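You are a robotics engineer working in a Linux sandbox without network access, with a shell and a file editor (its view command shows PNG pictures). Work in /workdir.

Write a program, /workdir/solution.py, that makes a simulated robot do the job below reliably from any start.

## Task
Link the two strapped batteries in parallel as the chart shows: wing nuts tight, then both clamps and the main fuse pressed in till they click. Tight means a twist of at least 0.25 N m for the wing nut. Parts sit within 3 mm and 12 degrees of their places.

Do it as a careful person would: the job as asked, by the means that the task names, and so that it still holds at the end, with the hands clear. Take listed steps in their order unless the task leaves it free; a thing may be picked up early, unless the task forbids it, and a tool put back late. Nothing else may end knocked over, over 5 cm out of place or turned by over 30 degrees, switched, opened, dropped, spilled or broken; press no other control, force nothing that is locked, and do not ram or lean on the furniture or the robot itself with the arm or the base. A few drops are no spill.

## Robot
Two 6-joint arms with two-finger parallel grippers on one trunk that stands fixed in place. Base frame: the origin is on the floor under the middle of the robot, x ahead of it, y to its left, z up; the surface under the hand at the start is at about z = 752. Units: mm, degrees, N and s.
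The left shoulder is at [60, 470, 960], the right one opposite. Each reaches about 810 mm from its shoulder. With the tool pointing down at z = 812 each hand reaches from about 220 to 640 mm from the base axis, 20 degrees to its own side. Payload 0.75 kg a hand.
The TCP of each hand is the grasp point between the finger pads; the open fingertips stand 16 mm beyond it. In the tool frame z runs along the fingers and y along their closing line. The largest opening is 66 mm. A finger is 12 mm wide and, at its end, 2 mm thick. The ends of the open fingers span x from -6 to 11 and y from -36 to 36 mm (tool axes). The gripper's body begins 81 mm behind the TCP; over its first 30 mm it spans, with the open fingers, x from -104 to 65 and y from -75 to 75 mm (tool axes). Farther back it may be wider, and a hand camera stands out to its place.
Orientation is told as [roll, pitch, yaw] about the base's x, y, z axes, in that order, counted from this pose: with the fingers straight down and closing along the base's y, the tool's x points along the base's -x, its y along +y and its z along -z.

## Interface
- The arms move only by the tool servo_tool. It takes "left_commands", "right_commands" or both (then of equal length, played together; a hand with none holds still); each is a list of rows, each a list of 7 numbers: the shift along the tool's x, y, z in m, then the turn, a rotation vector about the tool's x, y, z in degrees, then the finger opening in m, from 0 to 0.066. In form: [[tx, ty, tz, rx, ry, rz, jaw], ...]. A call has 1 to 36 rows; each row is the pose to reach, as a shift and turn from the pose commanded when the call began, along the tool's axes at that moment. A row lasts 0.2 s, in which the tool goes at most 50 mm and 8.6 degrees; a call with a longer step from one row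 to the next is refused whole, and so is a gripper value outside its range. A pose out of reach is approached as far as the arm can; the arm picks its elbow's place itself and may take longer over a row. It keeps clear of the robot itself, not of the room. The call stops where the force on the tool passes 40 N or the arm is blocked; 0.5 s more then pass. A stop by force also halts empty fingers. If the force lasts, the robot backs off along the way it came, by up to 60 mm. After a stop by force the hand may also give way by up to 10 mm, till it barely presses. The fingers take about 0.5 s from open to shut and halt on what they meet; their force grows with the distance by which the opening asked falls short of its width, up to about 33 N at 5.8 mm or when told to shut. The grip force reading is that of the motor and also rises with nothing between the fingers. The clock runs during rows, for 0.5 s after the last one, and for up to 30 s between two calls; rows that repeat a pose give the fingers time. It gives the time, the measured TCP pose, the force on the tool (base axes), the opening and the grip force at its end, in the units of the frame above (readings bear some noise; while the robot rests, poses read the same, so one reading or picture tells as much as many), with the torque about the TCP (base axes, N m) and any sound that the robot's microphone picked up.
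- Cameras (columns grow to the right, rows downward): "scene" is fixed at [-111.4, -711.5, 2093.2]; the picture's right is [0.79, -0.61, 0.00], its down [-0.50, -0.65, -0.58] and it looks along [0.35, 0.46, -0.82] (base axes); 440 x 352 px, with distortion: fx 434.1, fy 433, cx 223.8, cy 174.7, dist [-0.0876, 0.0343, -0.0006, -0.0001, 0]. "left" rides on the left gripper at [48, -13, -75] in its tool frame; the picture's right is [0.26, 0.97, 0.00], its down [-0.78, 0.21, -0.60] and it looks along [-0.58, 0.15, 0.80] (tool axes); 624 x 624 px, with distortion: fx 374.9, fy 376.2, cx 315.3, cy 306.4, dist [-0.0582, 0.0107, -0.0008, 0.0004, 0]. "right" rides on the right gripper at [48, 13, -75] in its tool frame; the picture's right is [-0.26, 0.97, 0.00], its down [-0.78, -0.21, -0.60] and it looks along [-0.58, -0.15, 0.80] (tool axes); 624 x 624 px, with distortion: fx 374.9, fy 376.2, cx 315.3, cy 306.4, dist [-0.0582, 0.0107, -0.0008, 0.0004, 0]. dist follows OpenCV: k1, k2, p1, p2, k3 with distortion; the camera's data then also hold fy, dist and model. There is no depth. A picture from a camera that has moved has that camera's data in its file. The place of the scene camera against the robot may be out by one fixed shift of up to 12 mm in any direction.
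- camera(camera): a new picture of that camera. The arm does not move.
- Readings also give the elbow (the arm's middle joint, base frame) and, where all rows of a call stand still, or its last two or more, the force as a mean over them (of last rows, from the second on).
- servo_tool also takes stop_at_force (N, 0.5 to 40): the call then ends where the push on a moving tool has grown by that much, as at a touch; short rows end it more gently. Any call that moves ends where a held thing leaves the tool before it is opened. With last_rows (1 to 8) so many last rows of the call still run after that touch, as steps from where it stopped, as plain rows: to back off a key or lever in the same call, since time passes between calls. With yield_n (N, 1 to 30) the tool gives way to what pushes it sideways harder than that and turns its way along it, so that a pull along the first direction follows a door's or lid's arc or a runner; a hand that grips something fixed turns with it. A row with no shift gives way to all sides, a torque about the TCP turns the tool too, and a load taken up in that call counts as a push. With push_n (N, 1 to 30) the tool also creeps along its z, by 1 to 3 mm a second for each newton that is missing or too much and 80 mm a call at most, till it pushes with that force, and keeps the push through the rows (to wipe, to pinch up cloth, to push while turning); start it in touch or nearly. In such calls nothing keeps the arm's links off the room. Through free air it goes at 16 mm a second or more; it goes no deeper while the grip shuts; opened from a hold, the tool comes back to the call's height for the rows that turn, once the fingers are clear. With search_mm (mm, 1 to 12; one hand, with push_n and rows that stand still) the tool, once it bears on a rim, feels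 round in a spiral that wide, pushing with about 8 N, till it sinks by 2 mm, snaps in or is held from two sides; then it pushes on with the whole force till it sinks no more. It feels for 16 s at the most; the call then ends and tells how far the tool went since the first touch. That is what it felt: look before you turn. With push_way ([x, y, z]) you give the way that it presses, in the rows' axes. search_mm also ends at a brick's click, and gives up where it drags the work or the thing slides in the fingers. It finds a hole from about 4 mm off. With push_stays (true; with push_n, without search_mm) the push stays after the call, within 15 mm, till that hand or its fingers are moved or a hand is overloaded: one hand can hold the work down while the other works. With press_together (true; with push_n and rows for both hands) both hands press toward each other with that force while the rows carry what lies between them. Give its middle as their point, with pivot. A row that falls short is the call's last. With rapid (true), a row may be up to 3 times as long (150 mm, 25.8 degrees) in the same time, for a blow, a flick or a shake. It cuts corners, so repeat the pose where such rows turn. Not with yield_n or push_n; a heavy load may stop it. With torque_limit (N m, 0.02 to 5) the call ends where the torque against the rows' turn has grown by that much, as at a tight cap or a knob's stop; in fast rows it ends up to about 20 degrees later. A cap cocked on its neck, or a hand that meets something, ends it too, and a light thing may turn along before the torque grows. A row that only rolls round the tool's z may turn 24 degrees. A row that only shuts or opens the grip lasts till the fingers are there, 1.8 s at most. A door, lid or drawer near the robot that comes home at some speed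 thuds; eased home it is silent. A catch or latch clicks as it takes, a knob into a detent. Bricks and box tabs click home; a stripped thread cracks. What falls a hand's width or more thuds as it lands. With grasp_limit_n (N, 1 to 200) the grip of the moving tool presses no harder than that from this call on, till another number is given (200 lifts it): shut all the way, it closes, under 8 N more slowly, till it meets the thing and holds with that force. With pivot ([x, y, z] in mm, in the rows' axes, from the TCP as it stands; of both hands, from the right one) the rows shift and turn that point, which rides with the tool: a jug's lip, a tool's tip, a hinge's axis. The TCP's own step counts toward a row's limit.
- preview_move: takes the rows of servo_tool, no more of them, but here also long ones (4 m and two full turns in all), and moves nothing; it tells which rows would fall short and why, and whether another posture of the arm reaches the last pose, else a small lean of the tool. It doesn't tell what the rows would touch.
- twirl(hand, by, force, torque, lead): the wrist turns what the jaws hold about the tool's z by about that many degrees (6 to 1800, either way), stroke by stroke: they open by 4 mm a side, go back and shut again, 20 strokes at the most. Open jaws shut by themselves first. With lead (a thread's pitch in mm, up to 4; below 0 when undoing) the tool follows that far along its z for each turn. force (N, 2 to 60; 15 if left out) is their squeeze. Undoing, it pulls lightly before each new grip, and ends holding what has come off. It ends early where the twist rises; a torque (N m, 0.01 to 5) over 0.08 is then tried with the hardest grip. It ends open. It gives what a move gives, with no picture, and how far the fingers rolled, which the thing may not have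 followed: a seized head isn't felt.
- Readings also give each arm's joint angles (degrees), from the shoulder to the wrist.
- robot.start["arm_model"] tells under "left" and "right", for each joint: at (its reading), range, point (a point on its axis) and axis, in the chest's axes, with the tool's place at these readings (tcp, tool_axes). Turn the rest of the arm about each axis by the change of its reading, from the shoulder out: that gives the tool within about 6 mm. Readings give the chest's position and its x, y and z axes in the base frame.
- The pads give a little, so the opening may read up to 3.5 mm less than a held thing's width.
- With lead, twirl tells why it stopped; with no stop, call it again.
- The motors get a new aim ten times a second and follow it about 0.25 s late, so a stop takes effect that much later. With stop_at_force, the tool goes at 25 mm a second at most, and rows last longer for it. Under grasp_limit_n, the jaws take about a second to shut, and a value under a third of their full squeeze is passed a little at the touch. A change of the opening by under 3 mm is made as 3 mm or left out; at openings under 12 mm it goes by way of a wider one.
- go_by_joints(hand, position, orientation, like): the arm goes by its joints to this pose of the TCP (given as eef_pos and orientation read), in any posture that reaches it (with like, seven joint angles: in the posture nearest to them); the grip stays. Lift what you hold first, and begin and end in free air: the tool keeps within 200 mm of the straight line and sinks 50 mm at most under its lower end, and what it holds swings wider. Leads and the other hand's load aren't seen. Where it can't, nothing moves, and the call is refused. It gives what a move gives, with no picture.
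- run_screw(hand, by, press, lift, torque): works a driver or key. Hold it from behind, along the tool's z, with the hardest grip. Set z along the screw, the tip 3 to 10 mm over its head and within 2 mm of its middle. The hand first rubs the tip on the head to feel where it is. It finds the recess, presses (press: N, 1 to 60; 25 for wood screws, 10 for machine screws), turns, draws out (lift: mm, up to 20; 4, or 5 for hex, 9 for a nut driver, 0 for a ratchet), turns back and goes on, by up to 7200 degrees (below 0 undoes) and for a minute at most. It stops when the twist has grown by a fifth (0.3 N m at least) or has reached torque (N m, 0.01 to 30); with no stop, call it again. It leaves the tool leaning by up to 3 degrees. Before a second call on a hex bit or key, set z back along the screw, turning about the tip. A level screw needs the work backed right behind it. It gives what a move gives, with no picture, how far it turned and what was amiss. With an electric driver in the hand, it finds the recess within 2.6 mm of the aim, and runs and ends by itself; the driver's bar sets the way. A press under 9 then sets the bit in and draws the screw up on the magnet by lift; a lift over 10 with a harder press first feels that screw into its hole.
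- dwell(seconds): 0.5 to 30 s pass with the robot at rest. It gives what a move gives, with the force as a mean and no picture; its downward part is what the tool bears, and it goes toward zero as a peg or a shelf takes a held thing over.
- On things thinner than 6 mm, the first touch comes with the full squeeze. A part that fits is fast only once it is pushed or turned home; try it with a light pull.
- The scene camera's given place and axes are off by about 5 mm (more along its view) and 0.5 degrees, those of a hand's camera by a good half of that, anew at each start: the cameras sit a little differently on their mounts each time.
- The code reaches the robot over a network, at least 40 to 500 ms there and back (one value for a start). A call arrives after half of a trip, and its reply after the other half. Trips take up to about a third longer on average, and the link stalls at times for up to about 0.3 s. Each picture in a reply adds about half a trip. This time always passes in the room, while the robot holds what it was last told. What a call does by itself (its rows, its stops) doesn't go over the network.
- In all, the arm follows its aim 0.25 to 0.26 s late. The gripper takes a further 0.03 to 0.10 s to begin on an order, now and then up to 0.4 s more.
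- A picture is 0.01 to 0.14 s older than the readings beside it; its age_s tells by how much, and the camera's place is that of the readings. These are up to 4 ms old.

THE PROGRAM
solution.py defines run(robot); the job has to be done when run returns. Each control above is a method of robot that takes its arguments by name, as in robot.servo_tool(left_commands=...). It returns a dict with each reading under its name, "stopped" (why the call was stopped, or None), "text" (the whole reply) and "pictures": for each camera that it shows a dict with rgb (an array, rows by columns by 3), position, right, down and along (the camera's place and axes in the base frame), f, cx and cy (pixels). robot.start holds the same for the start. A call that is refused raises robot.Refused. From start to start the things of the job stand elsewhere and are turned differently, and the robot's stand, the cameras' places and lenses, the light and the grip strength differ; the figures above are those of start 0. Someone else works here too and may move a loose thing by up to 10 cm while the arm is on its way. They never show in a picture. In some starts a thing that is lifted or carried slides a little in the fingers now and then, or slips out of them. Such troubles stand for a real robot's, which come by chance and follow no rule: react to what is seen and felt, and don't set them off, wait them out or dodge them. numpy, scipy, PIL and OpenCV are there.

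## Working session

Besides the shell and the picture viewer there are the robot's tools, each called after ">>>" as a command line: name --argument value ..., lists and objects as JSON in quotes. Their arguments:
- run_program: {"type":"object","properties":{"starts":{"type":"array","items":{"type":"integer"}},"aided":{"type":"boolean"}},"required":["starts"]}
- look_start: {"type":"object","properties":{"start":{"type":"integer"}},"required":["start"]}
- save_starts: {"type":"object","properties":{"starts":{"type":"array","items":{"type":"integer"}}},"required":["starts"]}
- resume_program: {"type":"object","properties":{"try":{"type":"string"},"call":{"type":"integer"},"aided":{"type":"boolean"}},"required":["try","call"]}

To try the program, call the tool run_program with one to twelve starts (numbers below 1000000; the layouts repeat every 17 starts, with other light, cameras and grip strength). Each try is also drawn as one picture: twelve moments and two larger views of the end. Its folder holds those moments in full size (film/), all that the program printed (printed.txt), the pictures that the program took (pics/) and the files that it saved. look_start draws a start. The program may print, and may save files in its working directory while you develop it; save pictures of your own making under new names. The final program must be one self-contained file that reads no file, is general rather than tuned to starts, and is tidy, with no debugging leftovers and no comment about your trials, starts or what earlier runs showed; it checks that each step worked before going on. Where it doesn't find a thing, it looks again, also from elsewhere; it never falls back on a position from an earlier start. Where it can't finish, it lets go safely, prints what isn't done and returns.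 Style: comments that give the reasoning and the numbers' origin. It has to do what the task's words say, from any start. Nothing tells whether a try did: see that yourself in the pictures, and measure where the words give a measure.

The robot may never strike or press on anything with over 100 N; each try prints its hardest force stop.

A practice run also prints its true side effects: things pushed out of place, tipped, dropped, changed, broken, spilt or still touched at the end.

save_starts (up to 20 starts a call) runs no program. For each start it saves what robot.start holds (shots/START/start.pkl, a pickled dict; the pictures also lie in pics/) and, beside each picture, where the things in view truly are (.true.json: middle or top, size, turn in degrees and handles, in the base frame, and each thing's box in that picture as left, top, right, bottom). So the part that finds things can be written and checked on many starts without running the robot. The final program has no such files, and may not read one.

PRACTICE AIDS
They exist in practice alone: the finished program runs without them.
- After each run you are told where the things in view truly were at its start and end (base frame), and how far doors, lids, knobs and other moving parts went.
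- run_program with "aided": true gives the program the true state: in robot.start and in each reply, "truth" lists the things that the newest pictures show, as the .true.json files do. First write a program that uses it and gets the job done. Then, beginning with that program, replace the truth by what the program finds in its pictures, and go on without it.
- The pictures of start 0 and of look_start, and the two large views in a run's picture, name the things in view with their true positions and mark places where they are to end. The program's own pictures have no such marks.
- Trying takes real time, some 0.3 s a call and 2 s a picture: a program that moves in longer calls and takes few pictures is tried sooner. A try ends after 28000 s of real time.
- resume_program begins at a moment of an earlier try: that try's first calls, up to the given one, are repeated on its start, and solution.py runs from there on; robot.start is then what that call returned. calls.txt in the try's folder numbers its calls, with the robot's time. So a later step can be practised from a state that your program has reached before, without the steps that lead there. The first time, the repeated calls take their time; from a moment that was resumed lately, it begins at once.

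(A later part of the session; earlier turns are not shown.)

```bash
cd /workdir; cat src/p7* src/p9*
```

```text
# ------------------------------------------------------------------ the links
# A link is stiff: its rings lie as far apart as the studs, and each lug points 28 degrees off the line
# between them. No arm reaches both batteries' far studs, so each arm fits the ring on its own side.

LUG_SPLAY = 28.0
LINK_SWING = -8.6           # the free ring comes down 30 mm beside its stud, short of the post


def stud(arm, end):
    """A stud on this arm's side, in the batteries' frame; end is -1 for + (near) and 1 for - (far)."""
    return np.array([end * STUD_X, arm.side * TERMINAL_Y, 0.0])


def washer_bare(view, point):
    """Whether the brass washer round a point shows. A ring on the stud covers it."""
    return view.share_of(YELLOW, point + circle(8, 0, range(0, 360, 10))) > 0.45


class Links(Bench):
    def tipped(self, ring, tip):
        """A ring tipped about the line between the link's two studs, which doesn't lift the other ring."""
        return turned_about(ring, ring[:3, 3], -self.bank[:3, 1] * tip)

    def ring_tip(self, arm, goal, hold):
        """How far to tip a ring over its stud, with the strain then. A tipped hand reaches farther, and
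        the hole still passes the stud up to 20 degrees."""
        def strain(tip):
            return self.strain(arm, self.tipped(shifted(goal, Z * 14), tip) @ hold) + (tip / 15) ** 2
        return min((strain(tip), tip) for tip in (0, 5, 10, 15))

    def lug_hold(self, arm, found, goal):
        """The hold on a lug that suits both where it lies and where it goes."""
        def hold(tilt, lean):
            # Close to the ring, which then levers little, but 4 mm clear of the neck: that is wider than
            # the barrel and would be pinched at a corner.
            tool = low_hold(0 * X, 0, tilt, lean)
            tool = shifted(tool, X * (23 - at(tool, (FINGER_TIP_X[1], 0, FINGER_TIP_Z))[0]))
            return Hold(tool, self.strain(arm, found @ tool) + self.ring_tip(arm, goal, tool)[0]
                        + (lean / 15) ** 2 + (tilt / 100) ** 2)
        if angle_between(found[:3, 0], goal[:3, 0]) > 85:       # the link's other end
            return Hold(hold(3, 0).tool, np.inf)
        return easiest(hold(tilt, lean) for tilt in range(3, 53, 4) for lean in (0, -5, 5, -10, 10))

    def ring_goal(self, arm, end, swing):
        """A lug on this arm's stud, with the link turned about that stud by an angle."""
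        splay = LUG_SPLAY * arm.side * end
        return upright(at(self.bank, stud(arm, end)), heading(-self.bank[:3, 1] * arm.side) + splay + swing)

    def first_ring(self, arm, lug, end):
        goal = self.ring_goal(arm, end, LINK_SWING)
        held = self.fetch(arm, lug, lambda found: self.lug_hold(arm, found, goal))
        self.move(arm, self.raised(arm, arm.aim, LIFTED), speed=25)
        held = self.still_held(arm, lug, self.look(arm), held)
        if self.ring_tip(arm, goal, inv(held))[0] > AWKWARD:
            raise Trouble(f"the {lug.name} swung round in the fingers")
        over = self.within_reach(arm, shifted(goal, Z * 75) @ inv(held))
        self.move(arm, self.raised(arm, over, LIFTED), speed=25)
        held = self.still_held(arm, lug, self.look(arm), held)
        over = self.within_reach(arm, shifted(goal, Z * 75) @ inv(held))
        self.move(arm, over, speed=15)
        self.thread_ring(arm, lug, held, goal, stud(arm, end))
        self.park(arm)

    def find_ring(self, arm, lug, end):
        """Looks for the lug on this arm's side of a link whose other ring is on its stud. The lug then
        lies on a circle round that stud. Gives its pose, or None."""
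        goal, pivot = self.ring_goal(arm, end, 0), at(self.bank, stud(arm, end) * [1, -1, 1])
        for swing in (LINK_SWING / 2, -20, 8):
            middle = turned_about(goal, pivot, Z * swing)
            hold = self.lug_hold(arm, turned_about(goal, pivot, Z * LINK_SWING), goal).tool
            self.travel(arm, self.within_reach(arm, backed_off(middle @ hold, 75)), 66)
            view, best = self.look(arm), None
            # A cable that was bent on the way shortens the link and turns the lug; or that lies on the stud.
            for bend, height in ((0, 0), (0, 4), (12, 0), (24, 0), (0, STUD_HEIGHT)):
                bent = middle @ upright(X * bend + Z * height, bend * arm.side * end)
                fit = view.find(lug.shape, [turned_about(bent, pivot, Z * more) for more in np.arange(-10, 10.1, 2)],
                                spread(3, 3, 2, 3, 3, 5), 2)
                best = fit if best is None or fit.share * np.sqrt(fit.count) > best.share * np.sqrt(best.count) else best
                if best.share > 0.65:
                    break
            note("second", swing, best.share, best.count, change_to(middle, best.pose))
            if best.share > 0.5 and best.count > 30:
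                return levelled(best.pose)
        return None

    def on_stud(self, arm, found, end):
        return found is not None and norm((found[:3, 3] - at(self.bank, stud(arm, end))) / [5, 5, 9]) < 1

    def other_ring(self, arm, lug, end):
        """Sees to it that the ring on this arm's side is on its stud, once the link's other one is."""
        goal = self.ring_goal(arm, end, 0)
        for _ in range(3):
            found = self.find_ring(arm, lug, end)
            if found is None:
                break
            if self.on_stud(arm, found, end):
                return self.park(arm)
            hold = self.lug_hold(arm, found, goal).tool
            self.travel(arm, self.within_reach(arm, backed_off(found @ hold, 60)), lug.width + lug.play)
            held = self.take(arm, lug, found, hold)
            if held is not None:
                self.thread_ring(arm, lug, held, goal, stud(arm, end))
                return self.park(arm)
        raise Trouble(f"the free {lug.name} was not picked up")

    def fit_link(self, first, second, colour, end):
        lug, begun = LUGS[colour], False
        for arm in (first, second):
            if self.retry and not begun:
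                begun = self.on_stud(arm, self.find_ring(arm, lug, end), end)
                self.park(arm)
        if not begun:
            self.first_ring(first, lug, end)
        # Lifting the second ring may lever the first one off, so that is looked at once more.
        for arm in (second, first):
            self.other_ring(arm, lug, end)

    def thread_ring(self, arm, lug, held, goal, place):
        """Lowers a held ring over a stud. The hole has 0.6 mm of play, about what the arm can aim for, so
        the ring is rubbed round on the stud's top under a light press until the camera sees it sink."""
        def tool(height, aside=0 * Z):
            return self.tipped(pose(target + Z * height + aside, goal[:3, :3]), tip) @ inv(held)
        target, tip = goal[:3, 3], self.ring_tip(arm, goal, inv(held))[1]
        self.move(arm, self.within_reach(arm, tool(STUD_HEIGHT + 9)), speed=12)
        for attempt in range(8):
            view = self.look(arm)
            held = self.still_held(arm, lug, view, held)
            target = at(self.near(view, place), place)
            off = at(view.tool @ held, 0 * Z) - target
            note("ring", off, turn_of(view.tool[:3, :3] @ held[:3, :3] @ goal[:3, :3].T), arm.joints, stretch(arm.hand, arm.tool))
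            if off[2] < STUD_HEIGHT - 2 and norm(off[:2]) < 2.5:
                break
            if self.ring_tip(arm, goal, inv(held))[0] > AWKWARD:
                raise Trouble(f"the {lug.name} swung round in the fingers")
            self.move(arm, tool(STUD_HEIGHT + 4), speed=6)
            arm.settle(tool(STUD_HEIGHT + 4), held[:3, 3])
            low = STUD_HEIGHT - 4.5 - min(attempt, 4)
            # Across its reach the arm is so soft that a stuck ring needs a much wider lead.
            oval = turn(Z * bearing(arm, target)) * [1.5 + 0.3 * attempt, 1.5 + 1.5 * min(attempt, 3), 0]
            rubs = [tool(low, oval @ way(angle)) for angle in range(0, 361, 60)]
            arm.go(tool(low + 1), *rubs, tool(low - 1), speed=4, free=False)
        else:
            raise Trouble(f"the {lug.name} would not go over its stud")
        arm.go(tool(1.0 + 0.45 * tip), speed=5, free=False)
        self.let_go(arm, height=30)
        view = self.look(arm)
        fit = view.find(lug.shape, [pose(target + Z * height, goal[:3, :3]) for height in (0, 4)], spread(1.5, 1.5, 2, 4, 4, 4))
        note("ring left", fit.share, fit.count, fit.pose[:3, 3] - target, view.share_of(YELLOW, target + circle(8, 0, range(0, 360, 10))))
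        if fit.share < 0.4 or norm((fit.pose[:3, 3] - target) / [4, 4, 8]) > 1 or washer_bare(view, target):
            raise Trouble(f"the {lug.name} did not stay on its stud")


# ------------------------------------------------------------------ the clamps, the fuse, the whole job

CLAMP_GRIP, CLAMP_PAD = Z * 17.0, np.array([4.0, 0.0, 10.0])
FUSE_PAD = np.array([4.0, 0.0, 11.0])
FUSE_HOME = pose(Z * (CLIP_FLOOR + FUSE_RADIUS), turn(Z * 90))      # in the holder's frame
PUSHES = (16, 23, 30, 30)                                           # N; the task gives up to 30 for push fits


class Job(Nuts):
    done = 0

    def snap_in(self, arm, part, held, goal, locate, rim, rest):
        """Lowers a held part onto its seat and presses harder and harder till it is heard to snap in."""
        snaps = self.rig.snaps
        for _ in range(2):
            held, goal = self.lower_onto(arm, part, held, goal, locate, rim, rest)
            # A hand that is led straight down pushes outward as well, as its joints give.
            along = unit(-Z - 0.15 * way(bearing(arm, goal[:3, 3])))
            for force in PUSHES:
                if self.rig.snaps == snaps:
                    arm.ease((1, 1, 0))
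                    arm.press(force, along)
                    note("press", force, arm.force, arm.tool[:3, 3], arm.opening)
            arm.ease()
            note("eased", arm.force, arm.tool[:3, 3])
            if self.rig.snaps > snaps:
                self.snapped[part.name] = self.rig.pops
                return goal
        raise Trouble(f"the {part.name} did not click")

    def clicked(self, part):
        """Whether a part was heard to snap in, and nothing to come off since."""
        return self.snapped.get(part.name) == self.rig.pops

    def seated(self, arm, part, goal):
        """Whether the camera sees a part at its seat."""
        fit = self.look(arm).find(part.shape, [goal], spread(2, 2, 2, 3, 3, 6))
        note("seated", part.name, fit.share, change_to(goal, fit.pose))
        return self.clicked(part) and fit.share > 0.45 and norm((fit.pose[:3, 3] - goal[:3, 3]) / [6, 6, 5]) < 1

    def left_at(self, arm, part, goal, turns):
        """The pose of a part that an earlier attempt has left on its seat or on the rim over it, or None."""
        if not self.retry:
            return None
        self.travel(arm, self.viewing(arm, goal[:3, 3] + Z * 15, 70), 66)
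        guesses = [shifted(turned_about(goal, goal[:3, 3], Z * yaw), Z * height) for height in (2, 9, 16) for yaw in turns]
        fit = self.look(arm).find(part.shape, guesses, spread(3, 3, 3, 5, 5, 7), 2)
        note("left at", part.name, fit.share, fit.count, change_to(goal, fit.pose))
        return rested(part, fit.pose) if fit.share > 0.48 and fit.count > 30 else None

    def fit_clamp(self, arm, colour, end):
        """Presses a clamp on while still holding it: its cable is twisted and would cock a loose one."""
        clamp, place = CLAMPS[colour], np.array([end * POST_X, arm.side * TERMINAL_Y, 0.0])
        yaw = 90 * arm.side                                         # the short cable leaves toward its own side
        goal = upright(at(self.bank, place), yaw)

        def choose(found):
            def hold(yaw, tilt):
                tool = aimed(CLAMP_GRIP, yaw, tilt, 0, CLAMP_PAD)
                strain = self.strain(arm, found @ tool) + self.strain(arm, shifted(goal, Z * 25) @ tool)
                return Hold(tool, strain + (tilt / 60) ** 2 + ((yaw - 180) / 60) ** 2)
            return easiest(hold(yaw, tilt) for yaw in range(150, 211, 15) for tilt in range(0, 50, 3))
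        found = self.left_at(arm, clamp, goal, range(-60, 61, 15))
        if found is None or not self.clicked(clamp) or found[2, 3] > goal[2, 3] + 6:
            held = self.fetch(arm, clamp, choose, found)
            over = self.within_reach(arm, shifted(goal, Z * 45) @ inv(held))
            self.move(arm, self.within_reach(arm, shifted(arm.aim, Z * (over[2, 3] - arm.aim[2, 3]))), over, speed=20)
            goal = self.snap_in(arm, clamp, held, goal, lambda view: upright(at(self.near(view, place), place), yaw),
                                POST_HEIGHT, 9)
            self.let_go(arm, height=25)
            if not self.seated(arm, clamp, shifted(goal, Z * 3)):
                raise Trouble(f"the {clamp.name} was not seen on its post")
        self.occupy(place, CAP_RADIUS, CAP_HEIGHT)
        self.park(arm)

    def fuse_hold(self, arm, found, goal, leans=(0,)):
        """The hold across the fuse's middle. Being round, it may be laid down with the hand leaning."""
        def hold(yaw, tilt):
            tool = aimed(0 * Z, yaw, tilt, 0, FUSE_PAD)
            laid = min(self.strain(arm, goal @ pose(Z * 15, turn(Z * end) @ turn(X * lean)) @ tool) + (lean / 60) ** 2
                       for end in (0, 180) for lean in leans)
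            return Hold(tool, self.strain(arm, found @ tool) + laid + (tilt / 80) ** 2)
        return easiest(hold(yaw, tilt) for yaw in (0, 180) for tilt in range(0, 31, 5))

    def fuse_goal(self, arm, held, goal, leans=(0,)):
        """The turn of the fuse, end for end and about its axis, at which the arm lays it most easily."""
        options = [(lean, goal @ pose(0 * Z, turn(Z * end) @ turn(X * lean))) for end in (0, 180) for lean in leans]
        return min(options, key=lambda one: self.strain(arm, shifted(one[1], Z * 15) @ inv(held)) + (one[0] / 60) ** 2)[1]

    def pass_fuse(self):
        """The fuse lies out of the right arm's reach, so the left one lays it on the flat of a battery."""
        arm = self.left
        spot = self.bank @ upright((-92, -48 * np.sign(self.bank[1, 3]), FUSE_RADIUS - 2), 90)
        held = self.fetch(arm, FUSE, lambda found: self.fuse_hold(arm, found, spot))
        spot = self.fuse_goal(arm, held, spot)
        self.set_down(arm, FUSE, held, spot)
        self.park(arm)
        return spot

    def find_holder(self, arm):
        for found in self.sightings(arm, HOLDER, lambda found: Hold(None, 0), (EASY, EASY)):
            self.travel(arm, self.within_reach(arm, aimed(at(found, Z * 90), bearing(arm, found[:3, 3]), 25)))
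            found = self.find_again(arm, HOLDER, found)
            if found is not None:
                return found
        raise Trouble("the fuse holder was not found")

    def fit_fuse(self):
        arm, leans = self.right, range(-40, 41, 5)
        holder = self.find_holder(arm)

        def choose(found):
            return self.fuse_hold(arm, found, holder @ FUSE_HOME, leans)
        found = self.left_at(arm, FUSE, holder @ FUSE_HOME, (0,))
        if found is not None and self.clicked(FUSE) and found[2, 3] < (holder @ FUSE_HOME)[2, 3] + 4.5:
            return self.park(arm)
        held = self.try_fetch(arm, FUSE, choose, (AWKWARD,), found) if self.retry else None
        if held is None:
            self.park(arm)
            held = self.pick(arm, FUSE, self.pass_fuse(), choose)
        if held is None:
            raise Trouble("the fuse was not picked up from the battery")
        seat = inv(holder) @ self.fuse_goal(arm, held, holder @ FUSE_HOME, leans)
        note("seat", turn_of(seat[:3, :3] @ FUSE_HOME[:3, :3].T))

        def locate(view):
            fit = view.find(HOLDER.shape, [holder], spread(2.5, 2.5, 2.5, 0.5, 0.5, 1.5))
            note("holder", fit.share, fit.count, change_to(holder, fit.pose))
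            return (fit.pose if fit.share > 0.4 else holder) @ seat
        self.travel(arm, self.within_reach(arm, shifted(holder @ seat, Z * 50) @ inv(held)), speed=25)
        goal = self.snap_in(arm, FUSE, held, holder @ seat, locate, 13, 9)
        self.let_go(arm, 7, 30)
        if not self.seated(arm, FUSE, goal):
            raise Trouble("the fuse was not seen in its clips")
        self.park(arm)

    def clear(self):
        """Frees both hands and takes them out of the way."""
        for arm in (self.left, self.right):
            for free in (self.put_back, self.park, self.unwind):
                try:
                    if arm in self.sources or norm(change_to(arm.tool, self.park_pose(arm))) > 40:
                        free(arm)
                except Trouble as trouble:
                    print(f"The {arm.hand} hand is not clear yet: {trouble}.")

    def do(self):
        left, right = self.left, self.right
        steps = [("finding the batteries", self.calibrate),
                 ("the red link", self.fit_link, right, left, RED, -1),
                 ("the black link", self.fit_link, left, right, DARK, 1),
                 ("the nut on the right - stud", self.fit_nut, right, 1),
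                 ("the nut on the right + stud", self.fit_nut, right, -1),
                 ("the nut on the left - stud", self.fit_nut, left, 1),
                 ("the nut on the left + stud", self.fit_nut, left, -1),
                 ("the red clamp", self.fit_clamp, right, RED, -1),
                 ("the black clamp", self.fit_clamp, left, DARK, 1),
                 ("the fuse", self.fit_fuse)]
        while self.done < len(steps):
            name, step, *arguments = steps[self.done]
            for attempt in range(4):
                self.retry = attempt > 0
                try:
                    note("==", name)
                    step(*arguments)
                    break
                except Trouble as trouble:
                    print(f"Trouble with {name}: {trouble}.")
                    self.clear()
            else:
                print("Not done: " + "; ".join(step[0] for step in steps[self.done:]) + ".")
                return
            self.done += 1
        print("All done.")


def run(robot):
    Job(robot).do()
```

```bash
cd /workdir; cat src/p8*
```

```text
# ------------------------------------------------------------------ the wing nuts
# A nut rests 11 mm over the washer on the stud's tip and seats 6.5 turns (8 mm) lower. From there its
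# twist grows by 0.024 N m a degree, so the 0.25 N m that are asked take 11 degrees.
# Angles of the wings and of the hand count clockwise, the way that tightens, from the shoulder's direction.

NUT_REST, NUT_SEAT = 11.0, 2.8
NUT_GRIP, NUT_PAD = Z * 19.5, np.array([3.5, 0.0, 10.0])        # the pads cover the wings' ends
NUT_JAW = NUT.width + NUT.play
FORK_JAW, FORK_ENTRY, FORK_ROLL = 26.0, 150.0, 103.0            # half a turn and 26 degrees of play
STROKE_JAW, STROKE_CORNER = 36.0, np.array([-2.0, 0.0, FINGER_TIP_Z])
STROKE_VIEW = (1, -24, 18, 40)                                  # as stroke_pose takes it
WRENCH_TILT = 55.0
TWIST = 0.45        # N m as read: the 0.25 that are asked, 0.12 for the wrist's friction, and a margin


def rolled(tool, angle):
    return tool @ upright(0 * Z, angle)


def wing_angle(arm, nut, least):
    return (bearing(arm, nut[:3, 3]) - heading(nut[:3, 0]) - least) % 180 + least


class Nuts(Links):
    def nut_hold(self, arm, found, place):
        """The hold on a nut's wing tips that suits both where it lies and the stud."""
        over = at(self.bank, place + Z * 17) + NUT_GRIP

        def hold(yaw, tilt):
            tool = aimed(NUT_GRIP, yaw, tilt, 0, NUT_PAD)
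            poses = [found @ tool] + [aimed(over, bearing(arm, over) + swing, tilt, 0, NUT_PAD) for swing in (15, -15)]
            return Hold(tool, sum(self.strain(arm, one) for one in poses) + (tilt / 100) ** 2)
        return easiest(hold(yaw, tilt) for yaw in (90, -90) for tilt in range(0, 58, 3))

    def any_hold(self, arm, found):
        """The easiest hold on an upright nut, by its wing tips or across its hub."""
        tools = [aimed(NUT_GRIP, yaw, tilt, 0, NUT_PAD) for yaw in (90, -90) for tilt in range(-30, 51, 10)]
        tools += [aimed(Z * 7, yaw, tilt, 0, PAD) for yaw in (0, 180) for tilt in range(-10, 31, 10)]
        return easiest(Hold(tool, self.strain(arm, found @ tool) + (1 + tool[2, 2]) / 3) for tool in tools)

    def fallen_hold(self, arm, found):
        """The hold on a fallen nut's wing tips. One that leans far over from the wings' side is best: the
        hand can then swing to the other side and so stand the nut up."""
        def hold(yaw, tilt):
            tool = inv(FALLEN) @ low_hold(-15 * Y, yaw, tilt)
            return Hold(tool, self.strain(arm, found @ tool) + (tool[2, 2] > -0.3) * EASY + (tilt / 150) ** 2)
        return easiest(hold(yaw, tilt) for yaw in (90, -90) for tilt in range(-42, 55, 6))

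    def free_spots(self, arm):
        """Places on the table that the latest pictures show bare, with room for the open fingers."""
        spots = np.array([(x, y * arm.side, self.table) for x in range(300, 521, 44) for y in range(200, 561, 40)])
        return [spot for spot in spots[self.on_table(arm, spots)]
                if any(view.plain(spot, 50) for view in self.table_views[arm])]

    def lay_out_nut(self, arm, place):
        """Takes a nut that can't go to the stud as it lies, and sets it down better."""
        held = self.try_fetch(arm, NUT, lambda found: self.any_hold(arm, found), (AWKWARD,))
        if held is None:
            held = self.fetch(arm, FALLEN_NUT, lambda found: self.fallen_hold(arm, found))
        # Let go at a slant of up to 24 degrees, a nut falls onto its base; it would topple from 44 on.
        rests = [(pose(Z * HUB_RADIUS * np.sin(np.radians(slant)), turn(X * slant)), slant / 40) for slant in (0, 12, 24)]
        options = [(self.strain(arm, upright(spot, yaw) @ rest @ inv(held)) + cost, upright(spot, yaw), rest)
                   for spot in self.free_spots(arm) for yaw in range(0, 360, 30) for rest, cost in rests + [(FALLEN, 4)]]
        options = sorted(options, key=lambda one: one[0])[:40]
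        if not options or options[0][0] > AWKWARD:
            raise Trouble("there is no room to set a wing nut down")
        _, spot, rest = min(options, key=lambda one: one[0] + (
            self.fallen_hold(arm, one[1] @ FALLEN) if one[2] is FALLEN else self.nut_hold(arm, one[1], place)).strain)
        note("lay out", spot[:3, 3], heading(spot[:3, 0]), turn_of(rest[:3, :3]), len(options))
        self.set_down(arm, NUT, held, spot @ rest)

    def fetch_nut(self, arm, place):
        for _ in range(4):
            held = self.try_fetch(arm, NUT, lambda found: self.nut_hold(arm, found, place), (EASY,))
            if held is not None:
                return held
            self.lay_out_nut(arm, place)
        raise Trouble("no wing nut was picked up")

    def start_nut(self, arm, place):
        """Fetches a nut, feels it onto a stud and gives it the first turn under a light press."""
        held = self.fetch_nut(arm, place)
        # The hand starts 15 degrees short of facing outward, to end as far beyond it.
        yaw = bearing(arm, at(self.bank, place)) + 15 + 90 * np.sign(held[1, 0])
        goal = upright(at(self.bank, place), yaw)
        self.travel(arm, self.within_reach(arm, shifted(goal, Z * 50) @ inv(held)), speed=25)
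        held, _ = self.lower_onto(arm, NUT, held, goal, lambda view: upright(at(self.near(view, place), place), yaw),
                                  STUD_HEIGHT, NUT_REST + 1.2)
        note("engage from a", wing_angle(arm, arm.tool @ held, 0))
        pressed, centre = shifted(arm.tool, -Z * 2), at(arm.tool, held[:3, 3])
        arm.go(*[turned_about(pressed, centre, -Z * angle) for angle in range(0, 31, 5)], free=False)
        arm.ease()
        nut = levelled(arm.tool @ held)
        self.let_go(arm, NUT.play, 20)
        return nut

    def see_nut(self, arm, view, nut, doubt=1.0):
        """The pose of a nut on a stud, turned any way and near where it last was."""
        guesses = [upright(nut[:3, 3], yaw) for yaw in range(0, 180, 15)]
        fit = view.find(NUT.shape, guesses, spread(doubt, doubt, doubt, 1, 1, 5), 1)
        note("." if fit.share > 0.6 and doubt == 1 else "nut", round(fit.share, 2), int(fit.count), fit.pose[:3, 3] - nut[:3, 3], "h", at(inv(self.bank), fit.pose[:3, 3])[2], "a", wing_angle(arm, fit.pose, 0), "true", truth_a(arm, fit.pose))
        if fit.share < 0.4:
            raise Trouble("a wing nut is no longer on its stud")
        return levelled(fit.pose)

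    # -------------------------------------------------------------- near studs

    def enter_fork(self, arm, nut):
        """Lowers the open fingers on both sides of a nut, till their tips are 5 mm over the lug's barrel.
        Gives the row there, and the roll from it at which they stand between the wings."""
        def fork(height):
            tip = np.r_[nut[:2, 3], washer + height]
            options = (aimed(tip, bearing(arm, tip), tilt, 0, Z * FINGER_TIP_Z) for tilt in range(0, 31, 2))
            return next(tool for tool in options if stretch(arm.hand, tool) < EASY_STRETCH - 5)
        washer, place = self.bank[2, 3], stud(arm, -1)
        self.move(arm, fork(48), jaw=NUT_JAW, speed=20)
        view = self.look(arm)
        nut, washer = self.see_nut(arm, view, nut, 2.0), at(self.near(view, place), place)[2]
        self.move(arm, fork(48), fork(18), speed=8)
        arm.settle(fork(18), Z * FINGER_TIP_Z)
        note("fork", change_to(fork(18), arm.tool))
        base, start = arm.last, wing_angle(arm, nut, FORK_ENTRY - FORK_ROLL) - FORK_ENTRY
        arm.roll(base, 0, start, NUT_JAW)
        return base, start

    def fork_down(self, arm, nut):
        """Runs a nut down and tightens it with the wrist's roll: the half-open fingers stand between the
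        wings like a fork, and open to roll back."""
        for _ in range(3):
            base, start = self.enter_fork(arm, nut)
            tight = False
            for stroke in range(16):
                arm.grip(FORK_JAW)
                if arm.roll(base, start, FORK_ROLL, FORK_JAW, torque_limit=0.35):
                    note("stopped", stroke, arm.joints, arm.torque, arm.opening)
                    tight = self.tighten(arm)
                    break
                arm.grip(NUT_JAW)
                start = -FORK_ROLL
                arm.roll(base, FORK_ROLL, start, NUT_JAW)
            arm.grip(NUT_JAW)
            self.rise(arm, 30)
            if tight:
                return True
        return False

    def tighten(self, arm):
        """Rolls the fork on in small steps, from where it is free of the wings, till it bears the twist.
        A jolt can end a fast roll too, but the readings at rest don't show jolts."""
        base = arm.last
        arm.roll(base, 0, -30, FORK_JAW)
        twists = []
        for angle in range(-24, 61, 6):
            if arm.roll(base, angle - 6, angle, FORK_JAW):
                return False
            twists.append(arm.torque[2])
            if twists[-1] - max(twists[0], 0) > TWIST:
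                break
        note("tighten", angle, np.array(twists), arm.joints, arm.force, arm.opening)
        arm.roll(base, angle, angle - 25, FORK_JAW)
        return twists[-1] - max(twists[0], 0) > TWIST

    # -------------------------------------------------------------- far studs
    # They are only reached with the hand tilted far out, where it can't roll round the stud. There the
    # left finger pokes a wing outward and the right one sweeps the next across, a quarter turn each.

    def stroke_pose(self, arm, nut, finger, out, left, up):
        """The tool with the outer corner of one finger (1 left, -1 right) at a place beside the nut.
        Sideways it swings about the shoulder, so that only the first joint moves."""
        centre = nut[:3, 3]
        yaw, distance = bearing(arm, centre), norm((centre - shoulder(arm.hand))[:2])
        # The least tilt from 45 degrees on with which the end of a poke is well in reach.
        end = np.r_[centre[:2], self.bank[2, 3] + 20] + way(yaw) * 14
        tilt = next((tilt for tilt in range(45, 55) if stretch(arm.hand, aimed(end, yaw, tilt, 0, STROKE_CORNER)) < 586), 55)
        tool = aimed(centre + way(yaw) * out + Z * up, yaw, tilt, 0, STROKE_CORNER)
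        return turned_about(tool, shoulder(arm.hand), Z * np.degrees((left - finger * STROKE_JAW / 2) / (distance + out)))

    def stroke(self, arm, nut, last, close):
        """Plays the stroke that suits the wings' angle. Gives its name."""
        # In a quick sideways move the soft first joint trails by this much.
        lag = 17 * (norm((nut[:3, 3] - shoulder(arm.hand))[:2]) / 660) ** 2
        angle = wing_angle(arm, nut, 48)
        if angle < 143:
            name, entry = "poke", (1, -20, 11.5, 17)
            path = (1, -13, 11.5, 13), (1, -3, 11.5, 13), (1, 14, 9 - 0.55 * lag, 13)
        else:
            name, entry = "sweep", (-1, 12 if angle < 190 else -9, -24, 15)
            path = ((-1, entry[1], -11, 15), (-1, -13, lag - 1, 15), (-1, -13, lag + 8, 15), (-1, -12, lag + 8, 15),
                    (-1, -4, 12 + 0.6 * lag, 15), (-1, -19, 12, 17), (1, -21, 11.5, 17), (1, -20, 11.5, 17))
        if last in (name, None) or angle > 190:
            entry = self.stroke_pose(arm, nut, *entry)
            above = self.within_reach(arm, shifted(entry, Z * 22))
            self.rise(arm, above[2, 3] - arm.tool[2, 3])
            self.move(arm, above, entry, jaw=STROKE_JAW, speed=12)
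        # The arm is stiff outward: a poke that meets a seated nut has to stop at the touch.
        options = {"free": False, "stop_at_force": 22} if name == "poke" and close else {"free": name == "sweep"}
        arm.go(*[self.stroke_pose(arm, nut, *point) for point in path], speed=9, **options)
        return name

    def wrench_pose(self, arm, nut, angle, limits):
        """The tool across the wings, turned by an angle: by a swing as far as the reach allows, then by
        a roll, which turns the line of the fingers by 0.8 of itself."""
        swing = np.clip(angle, *limits)
        yaw = bearing(arm, nut[:3, 3]) - swing
        tool = rolled(aimed(0 * Z, yaw, WRENCH_TILT), (angle - swing) / 0.8)
        return shifted(tool, at(nut, NUT_GRIP) + 5 * way(yaw) - at(tool, NUT_PAD))

    def wrench(self, arm, nut):
        """Shuts the fingers on the wings and swings the hand on. With the wings at 88 to 165 degrees to the
        hand, friction on their ends or the squeeze on their faces gives 0.5 N m or more. Beyond a swing of
        27 degrees a finger would stand on the lug's barrel. Gives the twist that the nut bore."""
        def fits(swing):
            tool = self.wrench_pose(arm, nut, swing, (-90, 90))
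            return stretch(arm.hand, tool) < 590 and self.gap(tool) > 4
        limits = [sense * next((swing for swing in range(15, 27, 2) if not fits(sense * (swing + 2))), 27)
                  for sense in (-1, 1)]
        least, most = limits[0] - 16, limits[1] + 32
        angle = wing_angle(arm, nut, least + 82)
        start = np.clip(np.clip(angle - 120, limits[0], limits[1] - 20), angle - 160, angle - 92)
        start = np.clip(start, least, most)
        end = min(start + np.clip(angle - start - 75, 10, 30), most)
        note("wrench", limits, "a", angle, "from", start, "to", end)
        entry = self.wrench_pose(arm, nut, start, limits)
        above = self.within_reach(arm, shifted(entry, Z * 25))
        self.rise(arm, above[2, 3] - arm.tool[2, 3])
        self.move(arm, above, jaw=NUT_JAW + 4, speed=20)
        self.move(arm, entry, speed=8)
        arm.settle(entry, NUT_PAD, 1.5, 2)
        arm.grip(0)
        note("shut", arm.opening, change_to(entry, arm.tool), arm.force, arm.torque)
        arm.go(*[self.wrench_pose(arm, nut, step, limits) for step in np.linspace(start, end, 8)], spin=4, free=False)
        note("swung", arm.opening, change_to(arm.aim, arm.tool), arm.force, arm.torque)
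        twist = arm.torque[2] + np.cross(arm.tool[:3, 3] - nut[:3, 3], arm.force)[2] / 1000
        arm.grip(NUT_JAW - 2)
        self.rise(arm, 25)
        self.move(arm, self.stroke_pose(arm, nut, *STROKE_VIEW), speed=20)
        return twist

    def stroke_down(self, arm, nut):
        """Runs a nut down stroke by stroke, and wrenches it where a stroke falls short. It is tight when
        it has borne the twist, or when it has been wrenched 25 degrees against a good part of that."""
        def turned():
            nonlocal nut
            before, nut = nut, self.see_nut(arm, self.look(arm), nut)
            return (heading(before[:3, 0]) - heading(nut[:3, 0]) + 35) % 180 - 35
        self.move(arm, self.stroke_pose(arm, nut, *STROKE_VIEW), speed=15)
        nut = self.see_nut(arm, self.look(arm), nut, 2.0)
        last, total, wrenched = None, 0, 0
        for _ in range(60):
            last = self.stroke(arm, nut, last, self.retry or total > 1700)
            gain = turned()
            note(last if gain < 9 else '.', last, gain, total, wing_angle(arm, nut, 0))
            if gain > 8:
                total, wrenched = total + gain, 0
                continue
            twist, gain = self.wrench(arm, nut), turned()
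            note("gain", gain, twist)
            last, total, wrenched = None, total + gain, wrenched + gain if twist > TWIST / 2 else 0
            if twist > TWIST and gain > -5 or wrenched > 25:
                return True
        return False

    def nut_on(self, arm, place):
        """The pose of the nut on a stud, at any height of its thread, or None."""
        self.travel(arm, self.viewing(arm, at(self.bank, place + Z * 12), 50), 66)
        view = self.look(arm)
        guesses = [upright(at(self.bank, place + Z * height), yaw) for height in (4, 10) for yaw in range(0, 180, 15)]
        fit = view.find(NUT.shape, guesses, spread(1.5, 1.5, 2.5, 1, 1, 5), 1)
        height = at(inv(self.near(view, place)), fit.pose[:3, 3])[2]
        note("nut on", fit.share, fit.count, height, wing_angle(arm, fit.pose, 0), truth_a(arm, fit.pose))
        return (levelled(fit.pose), height) if fit.share > 0.5 else (None, None)

    def fit_nut(self, arm, end):
        place = stud(arm, end)
        nut = self.nut_on(arm, place)[0] if self.retry else None
        if nut is None:
            nut = self.start_nut(arm, place)
        tight = self.stroke_down(arm, nut) if end > 0 else self.fork_down(arm, nut)
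        self.rise(arm, 15)
        nut, height = self.nut_on(arm, place)
        if not tight or nut is None or height > (NUT_REST + NUT_SEAT) / 2:
            raise Trouble("the wing nut did not run down tight")
        self.occupy(place, WING_TIP, NUT_SEAT + WING_TOP)
        self.park(arm)
```

```bash
cd /workdir; cat src/p3*; sed -n 125,250p src/p4*
```

```text
# ------------------------------------------------------------------ the things' shapes (mm)
# Sizes were measured from calibrated close-up pictures of the parts.

# The battery pair's frame: between the four studs, level with the washers' tops; the + end is at -x.
STUD_X, POST_X, TERMINAL_Y = 135.0, 75.0, 100.0
STUD_HEIGHT, POST_HEIGHT = 13.0, 17.0
TABLE_BELOW_WASHERS = 182.0


def plus_sign(long, half):
    arm = np.array([(long, -half), (long, half), (half, half)])
    return np.concatenate([arm @ turn(Z * -90 * k)[:2, :2] for k in range(4)])


def battery_shape():
    shape = Shape(4.0)
    plus = plus_sign(13.8, 3.3)
    for y in (TERMINAL_Y, -TERMINAL_Y):
        for end in (1, -1):
            stud, post = np.array([end * STUD_X, y, 0]), np.array([end * POST_X, y, 0])
            shape.rim(stud, Z, 10.72, YELLOW, wall=0, step=2.5)
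            shape.cone(stud, stud + Z * 11.8, 4.04, 4.04, UNYELLOW, step=2.5)
            shape.cone(post, post + Z * 16, 7.9, 7.9, HIDDEN).rim(post + Z * 16, Z, 7.9, LIGHT, LIGHT, step=2.5)
        shape.mark(rectangle(-141, -64.5, y - 15.2, y + 15.2, -0.25), RED, [0, 2])
        shape.mark(rectangle(-149.9, -55.5, y - 6, y + 6, -0.25), RED, [1, 3])
        shape.mark(np.c_[plus + [-STUD_X, y + 55], np.full(12, -1.7)], RED, step=3)
        shape.mark(rectangle(STUD_X - 3.45, STUD_X + 3.45, y + 41.1, y + 68.9, -1.7), LIGHT, step=3)
        shape.mark(rectangle(-12.5, 13.1, y - 70, y + 70, 11), BLUE, [1, 3], step=8)
    return shape


FINGER_TIP_Z = 16.0
FINGER_TIP_X = (0.0, 10.0)


def finger_shape(opening):
    """Both fingers in the tool's frame. Their inner faces lean, so that the tips meet first."""
    shape = Shape()
    far, near = (np.array([x, 0, FINGER_TIP_Z]) for x in FINGER_TIP_X)
    far_root, near_root = far + [-14.7, 4.0, -40], near + [8.0, 18.1, -40]
    wedge = np.array([far, near, far + 2.6 * (far_root - far), near + 1.5 * (near_root - near),
                      near + [9.2, 5.6, -56], far + [-38, 45, -104], near + [9, 45, -104], near + [9, 10, -104]])
    bulge = box((0, near[0] + 12), (6, 42), (-40, -85))
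    for mirror in ([1, 1, 1], [1, -1, 1]):
        def put(points):
            return (points + Y * opening / 2) * mirror
        for a, b, out in ((far, near, Z), (far, far_root, -X - Y), (near + 0.3 * Y, near_root, X + Y)):
            shape.line(put(a + 0.05 * (b - a)), put(b - 0.05 * (b - a)), out * mirror, DARK, step=2.0)
        shape.block(put(wedge), HIDDEN, HIDDEN).block(put(bulge), HIDDEN, HIDDEN)
    return shape


# A ring lug: under the ring's middle, with x toward the cable.
LUG_PLATE, SLEEVE_AXIS, SLEEVE_RADIUS, SLEEVE_X = 1.8, 5.8, 6.45, (24.3, 52.3)


def lug_shape(kind):
    start, end = (np.array([x, 0, SLEEVE_AXIS]) for x in SLEEVE_X)
    shape = Shape(2.0).rim(Z * LUG_PLATE, Z, 10.6, ANY, ANY, arc=(42, 318))
    shape.rim(Z * LUG_PLATE, Z, 4.65, ANY, ANY, wall=-1, step=1.5)
    shape.mark(rectangle(9, 19, -6.8, 6.8, LUG_PLATE), ANY, [0, 2])
    shape.cone(start - 5.3 * X, start, 6.0, 6.0, ANY).cone(start, end, SLEEVE_RADIUS, SLEEVE_RADIUS, kind)
    return shape.rim(start, -X, SLEEVE_RADIUS, kind, kind, step=1.5).rim(end, X, SLEEVE_RADIUS, kind, HIDDEN, step=1.5)


# A wing nut: under its hole, with x along the wings.
HUB_RADIUS, HUB_HEIGHT, WING_TIP, WING_TOP, WING_HALF = 8.5, 11.2, 18.9, 22.9, 1.9


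def nut_shape():
    top = Z * HUB_HEIGHT
    shape = Shape(1.5).cone(0 * Z, top, HUB_RADIUS, HUB_RADIUS, ANY).rim(top, Z, HUB_RADIUS, ANY, ANY)
    shape.rim(top, Z, 4.43, DARK, DARK, wall=-1, step=1.0).rim(0 * Z, -Z, HUB_RADIUS, ANY, HIDDEN)
    wing = ((5.3, HUB_HEIGHT), (12.0, WING_TOP), (WING_TIP, WING_TOP), (18.65, 11.55), (7.0, 1.3))
    for end in (1, -1):
        shape.block([(end * x, y, z) for x, z in wing for y in (-WING_HALF, WING_HALF)], ANY, ANY,
                    keep=lambda points: (points[:, 2] > HUB_HEIGHT + 0.4) | (abs(points[:, 0]) > HUB_RADIUS))
    return shape


# A push-on clamp: under its cap, with x toward the cable.
CAP_RADIUS, CAP_HEIGHT = 15.4, 24.0


def clamp_shape(kind):
    shoulder_z = Z * (CAP_HEIGHT - 2.3)
    shape = Shape(2.5).cone(0 * Z, shoulder_z, CAP_RADIUS, CAP_RADIUS, kind)
    shape.rim(shoulder_z, Z, CAP_RADIUS, kind, HIDDEN).rim(0 * Z, -Z, CAP_RADIUS, kind, HIDDEN)
    shape.cone((12, 0, 8.7), (44, 0, 8.7), 7.05, 7.05, HIDDEN).cone((18, 0, 8.7), (44, 0, 8.7), 7.05, 7.05, kind)
    sign = plus_sign(6.4, 1.53) if kind == RED else rectangle(-6.4, 6.4, -1.53, 1.53, 0)[:, :2]
    return shape.mark(np.c_[sign, np.full(len(sign), CAP_HEIGHT)], LIGHT, step=1.5)


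# The fuse: its middle, with x along it.
FUSE_RADIUS, FUSE_HALF, LABEL_HALF = 11.1, 29.0, 17.85


def fuse_shape():
    shape = Shape(2.5).cone(-X * LABEL_HALF, X * LABEL_HALF, 10.6, 10.6, YELLOW)
    for end in (X, -X):
        shape.cone(end * LABEL_HALF, end * FUSE_HALF, FUSE_RADIUS, FUSE_RADIUS, ANY)
        shape.rim(end * FUSE_HALF, end, FUSE_RADIUS, ANY, ANY).band(end * LABEL_HALF, end, 10.7, YELLOW)
    return shape


# The fuse holder: the middle of its box's top, with y along the fuse and the feed cable toward -x.
HOLDER_HEIGHT, CLIP_FLOOR, CLIP_TOP, CLIP_Y = 22.0, 3.0, 19.5, (18.25, 29.45)


def holder_shape():
    shape = Shape(2.0).block(box((-29.7, 29.7), (-50.1, 50.1), (-HOLDER_HEIGHT - 1, 0)), DARK, HIDDEN, step=5)
    for end in (1, -1):
        ys = end * np.array(CLIP_Y)
        shape.rim((21, end * 42.5, 1.7), Z, 3.9, LIGHT, wall=0, step=1.5)
        for side in (1, -1):
            leaf = ((11.65, 0), (13.7, 0), (14.1, CLIP_TOP), (12.5, CLIP_TOP))
            shape.block([(side * x, y, z) for x, z in leaf for y in ys], RED, HIDDEN,
                        keep=lambda points: (abs(points[:, 0]) > 13) | (points[:, 2] > 10))
        shape.block(box((-7.15, 7.15), (end * 30.6, end * 32.7), (0, 16)), RED, HIDDEN)
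        shape.block(box((-11.65, 11.65), ys, (0, CLIP_FLOOR)), HIDDEN, HIDDEN)
    return shape


def circle(radius, height, angles=range(0, 360, 30)):
    return [radius * way(angle) + Z * height for angle in angles]


# What the search needs to know of a part: its colour, points of it that show this colour, points
# beside it that don't, its pose when it lies on the level z = 0, and the turn that leaves it alike.
# The fingers read its width when they hold it, and open wider by the play to take it.
Part = namedtuple("Part", "name shape colour inside outside rest period width play")

BATTERIES = battery_shape()
BATTERY_BODY = Shape().block(box((-165, 165), (-186, 186), (-TABLE_BELOW_WASHERS, -4)), HIDDEN, HIDDEN)
NUT = Part("wing nut", nut_shape(), DARK, [(0, 0, 10)], circle(23, 5, range(0, 360, 10)), pose(), 180, 37, 11)
FUSE = Part("fuse", fuse_shape(), YELLOW, [(0, 0, 0), (12, 0, 0), (-12, 0, 0)],
            [(26, 0, 4), (-26, 0, 4)], pose(Z * FUSE_RADIUS), 180, 21.5, 14)
HOLDER = Part("fuse holder", holder_shape(), DARK, [(0, 42, 0), (0, -42, 0), (-20, 0, 0)],
              [(0, 68, -HOLDER_HEIGHT), (0, -68, -HOLDER_HEIGHT)], pose(Z * HOLDER_HEIGHT), 180, 0, 0)
LUGS = {kind: Part(name + " lug", lug_shape(kind), kind, [(x, 0, SLEEVE_AXIS) for x in (30, 42, 54, 66)],
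                   circle(7.5, LUG_PLATE) + [(14, 0, LUG_PLATE)], pose(Z * 0.6), 360, 11.5, 18)
        for name, kind in (("red", RED), ("black", DARK))}
CLAMPS = {kind: Part(name + " clamp", clamp_shape(kind), kind, circle(11, 20, range(0, 360, 60)) + [(35, 0, 8.7)],
                     circle(30, 10, range(60, 301, 30)), pose(), 360, 31, 15)
          for name, kind in (("red", RED), ("black", DARK))}
# A nut that has fallen over lies on its hub's upper rim and on its wings' tips, which point to -y.
FALLEN = pose(Z * 12.8, turn(X * 119))
FALLEN_NUT = NUT._replace(name="fallen nut", inside=[(0, 0, 5)], outside=at(inv(FALLEN), circle(30, 0)),
                          rest=FALLEN, period=360)
# On the batteries' dark tops, a dark part is told by its bare metal or its white sign.
ON_DARK = {NUT.name: NUT._replace(colour=LIGHT, inside=circle(6.5, HUB_HEIGHT, (90, 270))),
           FALLEN_NUT.name: FALLEN_NUT._replace(colour=LIGHT),
           LUGS[DARK].name: LUGS[DARK]._replace(colour=LIGHT, inside=circle(7.5, LUG_PLATE, range(0, 360, 60)),
                                                outside=circle(16, 0, range(60, 301, 60)) + [(42, 0, SLEEVE_AXIS)]),
           CLAMPS[DARK].name: CLAMPS[DARK]._replace(colour=LIGHT, inside=[(0, 0, CAP_HEIGHT)],
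                                                    outside=circle(11, CAP_HEIGHT))}


def rested(part, frame):
    """The pose, turned so that the part lies as it does on a level."""
    return pose(frame[:3, 3], (levelled(frame) @ part.rest)[:3, :3])

    def learn_bank(self, found=None):
        found = found or self.bank_match()
        learnt = (found.share > 0.65 and found.count > 20 and self.calibration.learn(
            self._bank_model, found, carried(ARM_NOISE, found.pose[:3, 3])))
        self._place()
        return learnt

    def find(self, shape, guesses, covariance, keep=3):
        """Fits a shape near guesses in the base frame; the match's pose is in the base frame too."""
        back = inv(self.camera)
        found = self.match(shape, [back @ guess for guess in guesses], in_axes(covariance, back[:3, :3]), keep)
        return found._replace(pose=self.camera @ found.pose,
                              information=in_axes(found.information, self.camera[:3, :3]))

    def on_level(self, pixels, height):
        """Where the rays through these pixels meet a level plane."""
        rays = self.rays(pixels) @ self.camera[:3, :3].T
        return self.camera[:3, 3] + rays * (height - self.camera[2, 3]) / np.minimum(rays[:, 2:], -1e-3)

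    def mask(self, colour, width=0):
        """The pixels of a colour, judged by hue or against their neighbours, not by the light's strength."""
        r, g, b = cv2.GaussianBlur(self.rgb.astype(np.float32), (0, 0), 1.0).transpose(2, 0, 1)
        if colour == RED:
            return (r > 1.55 * g + 8) & (g - b < 0.25 * (r - b))
        if colour == YELLOW:
            return (g > 1.4 * b + 8) & (r > 0.95 * g) & (r < 1.6 * g)
        window = np.ones((int(width) | 1,) * 2, np.uint8)
        if colour == LIGHT:
            return g > 1.4 * cv2.morphologyEx(g, cv2.MORPH_OPEN, window) + 8
        return g < 0.6 * cv2.morphologyEx(g, cv2.MORPH_CLOSE, window)

    def share_of(self, colour, points):
        """The share of the points in view that show a colour."""
        points = at(inv(self.camera), points)
        u, v = np.rint(self.pixels(points[self.shows(points)])).astype(int).T
        return self.mask(colour)[v, u].sum() / max(len(u), 1)

    def reddened(self, part, frame):
        """Whether what is taken for a dark part is really its red twin."""
        return part.colour == DARK and self.share_of(RED, at(frame, part.inside)) > 0.6

    def plain(self, point, radius):
        """Whether the picture shows nothing but the bare ground round a point of it."""
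        points = at(inv(self.camera), point + np.array([way(angle) * r for angle in range(0, 360, 10)
                                                        for r in np.arange(2, radius, 3)]))
        if not self.shows(points).all():
            return False
        u, v = np.rint(self.pixels(points)).astype(int).T
        green = self.rgb[v, u, 1]
        return np.percentile(green, 1) > 0.7 * np.median(green)

    def first_bank_match(self):
        """Finds the batteries anywhere in the picture. A brass washer on a red plate is a + stud of
        either battery; the right choice explains the more edges."""
        red, yellow = self.mask(RED), self.mask(YELLOW)
        count, _, stats, centres = cv2.connectedComponentsWithStats(yellow.astype(np.uint8))
        back, bank = inv(self.camera), self.calibration.bank()
        best = Match(back @ bank, np.zeros((6, 6)), 0.0, 0.0)
        for (left, top, width, height, area), centre in zip(stats[1:], centres[1:]):
            around = np.s_[max(0, top - 8):top + height + 8, max(0, left - 8):left + width + 8]
            if area < 40 or red[around].mean() < 0.15:
                continue
            washer = self.on_level(centre, bank[2, 3])[0]
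            ray = unit(at(back, washer))
            # Before calibration the camera may lean by 4 degrees, which misjudges the washer's distance.
            doubt = spread(1.5, 1.5, 1.5, 3.5, 3.5, 3.5)
            doubt[:3, :3] += 12.0 ** 2 * np.outer(ray, ray)
            for y in (TERMINAL_Y, -TERMINAL_Y):
                guess = back @ shifted(bank, washer - at(bank, (-STUD_X, y, 0)))
                found = self.match(BATTERIES, [guess], carried(doubt, guess[:3, 3] - at(back, washer)), 4)
                found = self.refine(BATTERIES, found.pose, found.pose, spread(9, 9, 9, 3, 3, 3), 6)
                if found.share * found.count > best.share * best.count:
                    best = found
        return best

    def scan(self, part, level, wanted):
        """Fits of a part that lies on a level, anywhere that wanted(points) allows; the best first."""
        back, step = inv(self.camera), 2
        scale = self.focal[0] / max(self.camera[2, 3] - level, 120)          # px per mm, roughly
        mask = self.mask(part.colour, 75 * scale)
        rows, columns = np.nonzero(mask[::step, ::step])
        if not len(rows):
            return []
        anchor = at(part.rest, part.inside[0])
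        seeds = self.on_level(step * np.c_[columns, rows], level + anchor[2])
        seeds = seeds[np.unique(np.rint(seeds / 2.5), axis=0, return_index=True)[1]]
        seeds = seeds[wanted(seeds) & self.shows(at(back, seeds), 10)]

        def coloured(points):
            u, v = np.moveaxis(np.clip(np.rint(self.pixels(at(back, points))), 0, self.size - 1).astype(int), -1, 0)
            return mask[v, u].sum(-1)

        def wrong_colours(frame, shifts):
            """A cable may well pass beside a part, so that counts for little."""
            beside = coloured(at(frame, part.outside) + shifts) / len(part.outside)
            return (len(part.inside) - coloured(at(frame, part.inside) + shifts)
                    + np.minimum(12 * beside, 1.5) + 12 * np.maximum(beside - 0.4, 0))

        # The outline changes little within 100 mm, so each such tile shares one.
        tiles, tries = np.floor(seeds[:, :2] / 100), []
        for tile in np.unique(tiles, axis=0):
            places = seeds[(tiles == tile).all(1)]
            middle = places[norm(places - places.mean(0), axis=1).argmin()]
            shifts = (places - middle)[:, None]
            for yaw in range(0, part.period, 12):
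                frame = upright(middle - turn(Z * yaw) @ anchor, yaw) @ part.rest
                wrong = wrong_colours(frame, shifts)
                likely = np.flatnonzero(wrong < 5)
                _, points, _, normals, kinds = self.outline(part.shape, back @ frame) if len(likely) else [[]] * 5
                if len(points) > 15:
                    some = np.linspace(0, len(points) - 1, 60).astype(int)
                    pixels = self.pixels(at(back, at(frame, points[some]) + shifts[likely]))
                    merits = self.merit(pixels, normals[some], kinds[some], max(1.5, round(scale))) - 0.15 * wrong[likely]
                    tries += [(merits[k], shifted(frame, shifts[likely[k], 0])) for k in np.argsort(-merits)[:6]]
        spots = []                       # the ten likeliest, each with up to four different turns
        for _, frame in sorted(tries, key=lambda one: -one[0]):
            spot = next((spot for spot in spots if norm(frame[:3, 3] - spot[0][:3, 3]) < 14), None)
            if spot is None:
                spots += [[frame]] * (len(spots) < 10)
            elif len(spot) < 4 and all(norm(change_to(frame, other) / [4, 4, 4, 20, 20, 20]) > 1 for other in spot):
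                spot.append(frame)
        fits = [self.find(part.shape, spot, spread(2, 2, 2.5, 2, 2, 7), 1) for spot in spots]
        fits = [fit._replace(share=fit.share - 0.1 * wrong_colours(fit.pose, 0)) for fit in fits
                if fit.count > 30 and wanted(fit.pose[None, :3, 3])[0]]
        return sorted(fits, key=lambda fit: -fit.share)
```

```bash
cd /workdir; cat dev/use.sh dev/s.sh dev/c.sh dev/ed.py dev/layouts.py dev/build.py; ls dev; ls dev/exp 2>/dev/null
```

```text
#!/bin/bash
# use.sh EXP [RUN CALL]
R=None; [ -n "$2" ] && R="'$(basename $(ls -d /workdir/runs/$2*))'"
cat > /workdir/solution.py <<F
import sys; sys.path.insert(0,'/workdir/dev')
from harness import *
$(cat /workdir/dev/$1.py)
def run(robot): launch(robot,main,$R,${3:-0})
F
#!/bin/bash
# short summary of runs
for R in /workdir/runs/${1}*; do echo "## $(basename $R) $(tail -1 $R/out.txt)"; grep -i 'trouble\|Not done\|All done\|Error\|REFUSED\|not taken\|thud\|left the tool\|blocked\|out of reach\|passed its limit\|not clear\|crack' $R/out.txt | cut -c1-${2:-150} | head -${3:-12}; done
#!/bin/bash
# c.sh RUN from to [width]
cut -c1-${4:-150} $(ls -d /workdir/runs/$1*|tail -1)/out.txt | awk '{$1=$1};1' | awk -v a=$2 -v b=$3 '{n=substr($1,2)+0} n>=a&&n<=b' | sed 's/array(//g; s/ t[0-9]*\]/]/'
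def sub(f,a,b,n=1):
    p='/workdir/src/'+f;s=open(p).read();assert s.count(a)>=1,(f,a);open(p,'w').write(s.replace(a,b) if n==0 else s.replace(a,b,n))
def cut(f,a,b,new):
    p='/workdir/src/'+f;s=open(p).read();i=s.index(a);j=s.index(b,i) if b else len(s);open(p,'w').write(s[:i]+new+s[j:])
from lib import *
BANKS=pickle.load(open('/workdir/dev/banks.pkl','rb'))
def things(s):
    out=[]
    for f in glob.glob(f'/workdir/shots/{s}/pics/*.true.json'):
        t=json.load(open(f));t=t if isinstance(t,list) else t.get('things',t)
        for x in t:
            if not any(x['name']==y['name'] and norm(np.array(x['centre'])-y['centre'])<5 for y in out): out.append(x)
    return out
def fake(s):
    st=pickle.load(open(f'/workdir/shots/{s}/start.pkl','rb'))
    class R: start=st
    j=Job(R);j.rig.calibration.state[24:28]=BANKS[s];return j
if __name__=='__main__':
  for s in range(17):
    T=things(s);b=BANKS[s]
    def f(n): return ' '.join('(%d,%d,%d)'%(t['centre'][0],t['centre'][1],t.get('yaw',0)) for t in T if t['name']==n)
    print(s,'B(%d,%d)'%tuple(b[:2]),'RL',f('red ring lug'),'BL',f('black ring lug'),'N',f('wing nut'),'RC',f('red push-on clamp'),'BC',f('black push-on clamp'),'F',f('main fuse'))
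  print({t['name'] for s in range(17) for t in things(s)})
import re,glob,os
s=''.join(open(f).read() for f in sorted(glob.glob('/workdir/src/p[0-9]*.py'),key=lambda f:int(os.path.basename(f)[1:].split('_')[0])))
s=re.sub(r'^ *note\(.*\n','',s,flags=re.M)
compile(s,'solution','exec')
open('/workdir/solution.py','w').write(s)
print(len(s.splitlines()),'lines; long:',[i+1 for i,l in enumerate(s.splitlines()) if len(l)>120])
__pycache__
all.py
ba.py
banks.pkl
banks.py
base0.py
build.py
c.sh
cam0.py
e1.py
e10.py
e11.py
e12.py
e13.py
e14.py
e15.py
e16.py
e17.py
e18.py
e19.py
e2.py
e20.py
e21.py
e22.py
e23.py
e24.py
e25.py
e26.py
e27.py
e28.py
e29.py
e3.py
e30.py
e4.py
e5.py
e6.py
e7.py
e8.py
e9.py
e_tmp.py
ed.py
fit1.py
fr.py
fr2.py
fr3.py
fr4.py
fr5.py
fr6.py
g_batt.pkl
g_batt.py
g_fing.py
g_parts.py
g_parts2.py
harness.py
jl.py
kin0.py
layouts.py
lib.py
mont.py
moved.py
o.sh
ortho.py
s.sh
sfm.py
show.py
src_046
src_048
t10.py
t11.py
t12.py
t13.py
t14.py
t15.py
t16.py
t17.py
t18.py
t19.py
t2.py
t20.py
t21.py
t22.py
t23.py
t24.py
t25.py
t3.py
t4.py
t5.py
t6.py
t7.py
t8.py
t9.py
t_first.py
tl.py
use.sh
wrench.py
x.py
```

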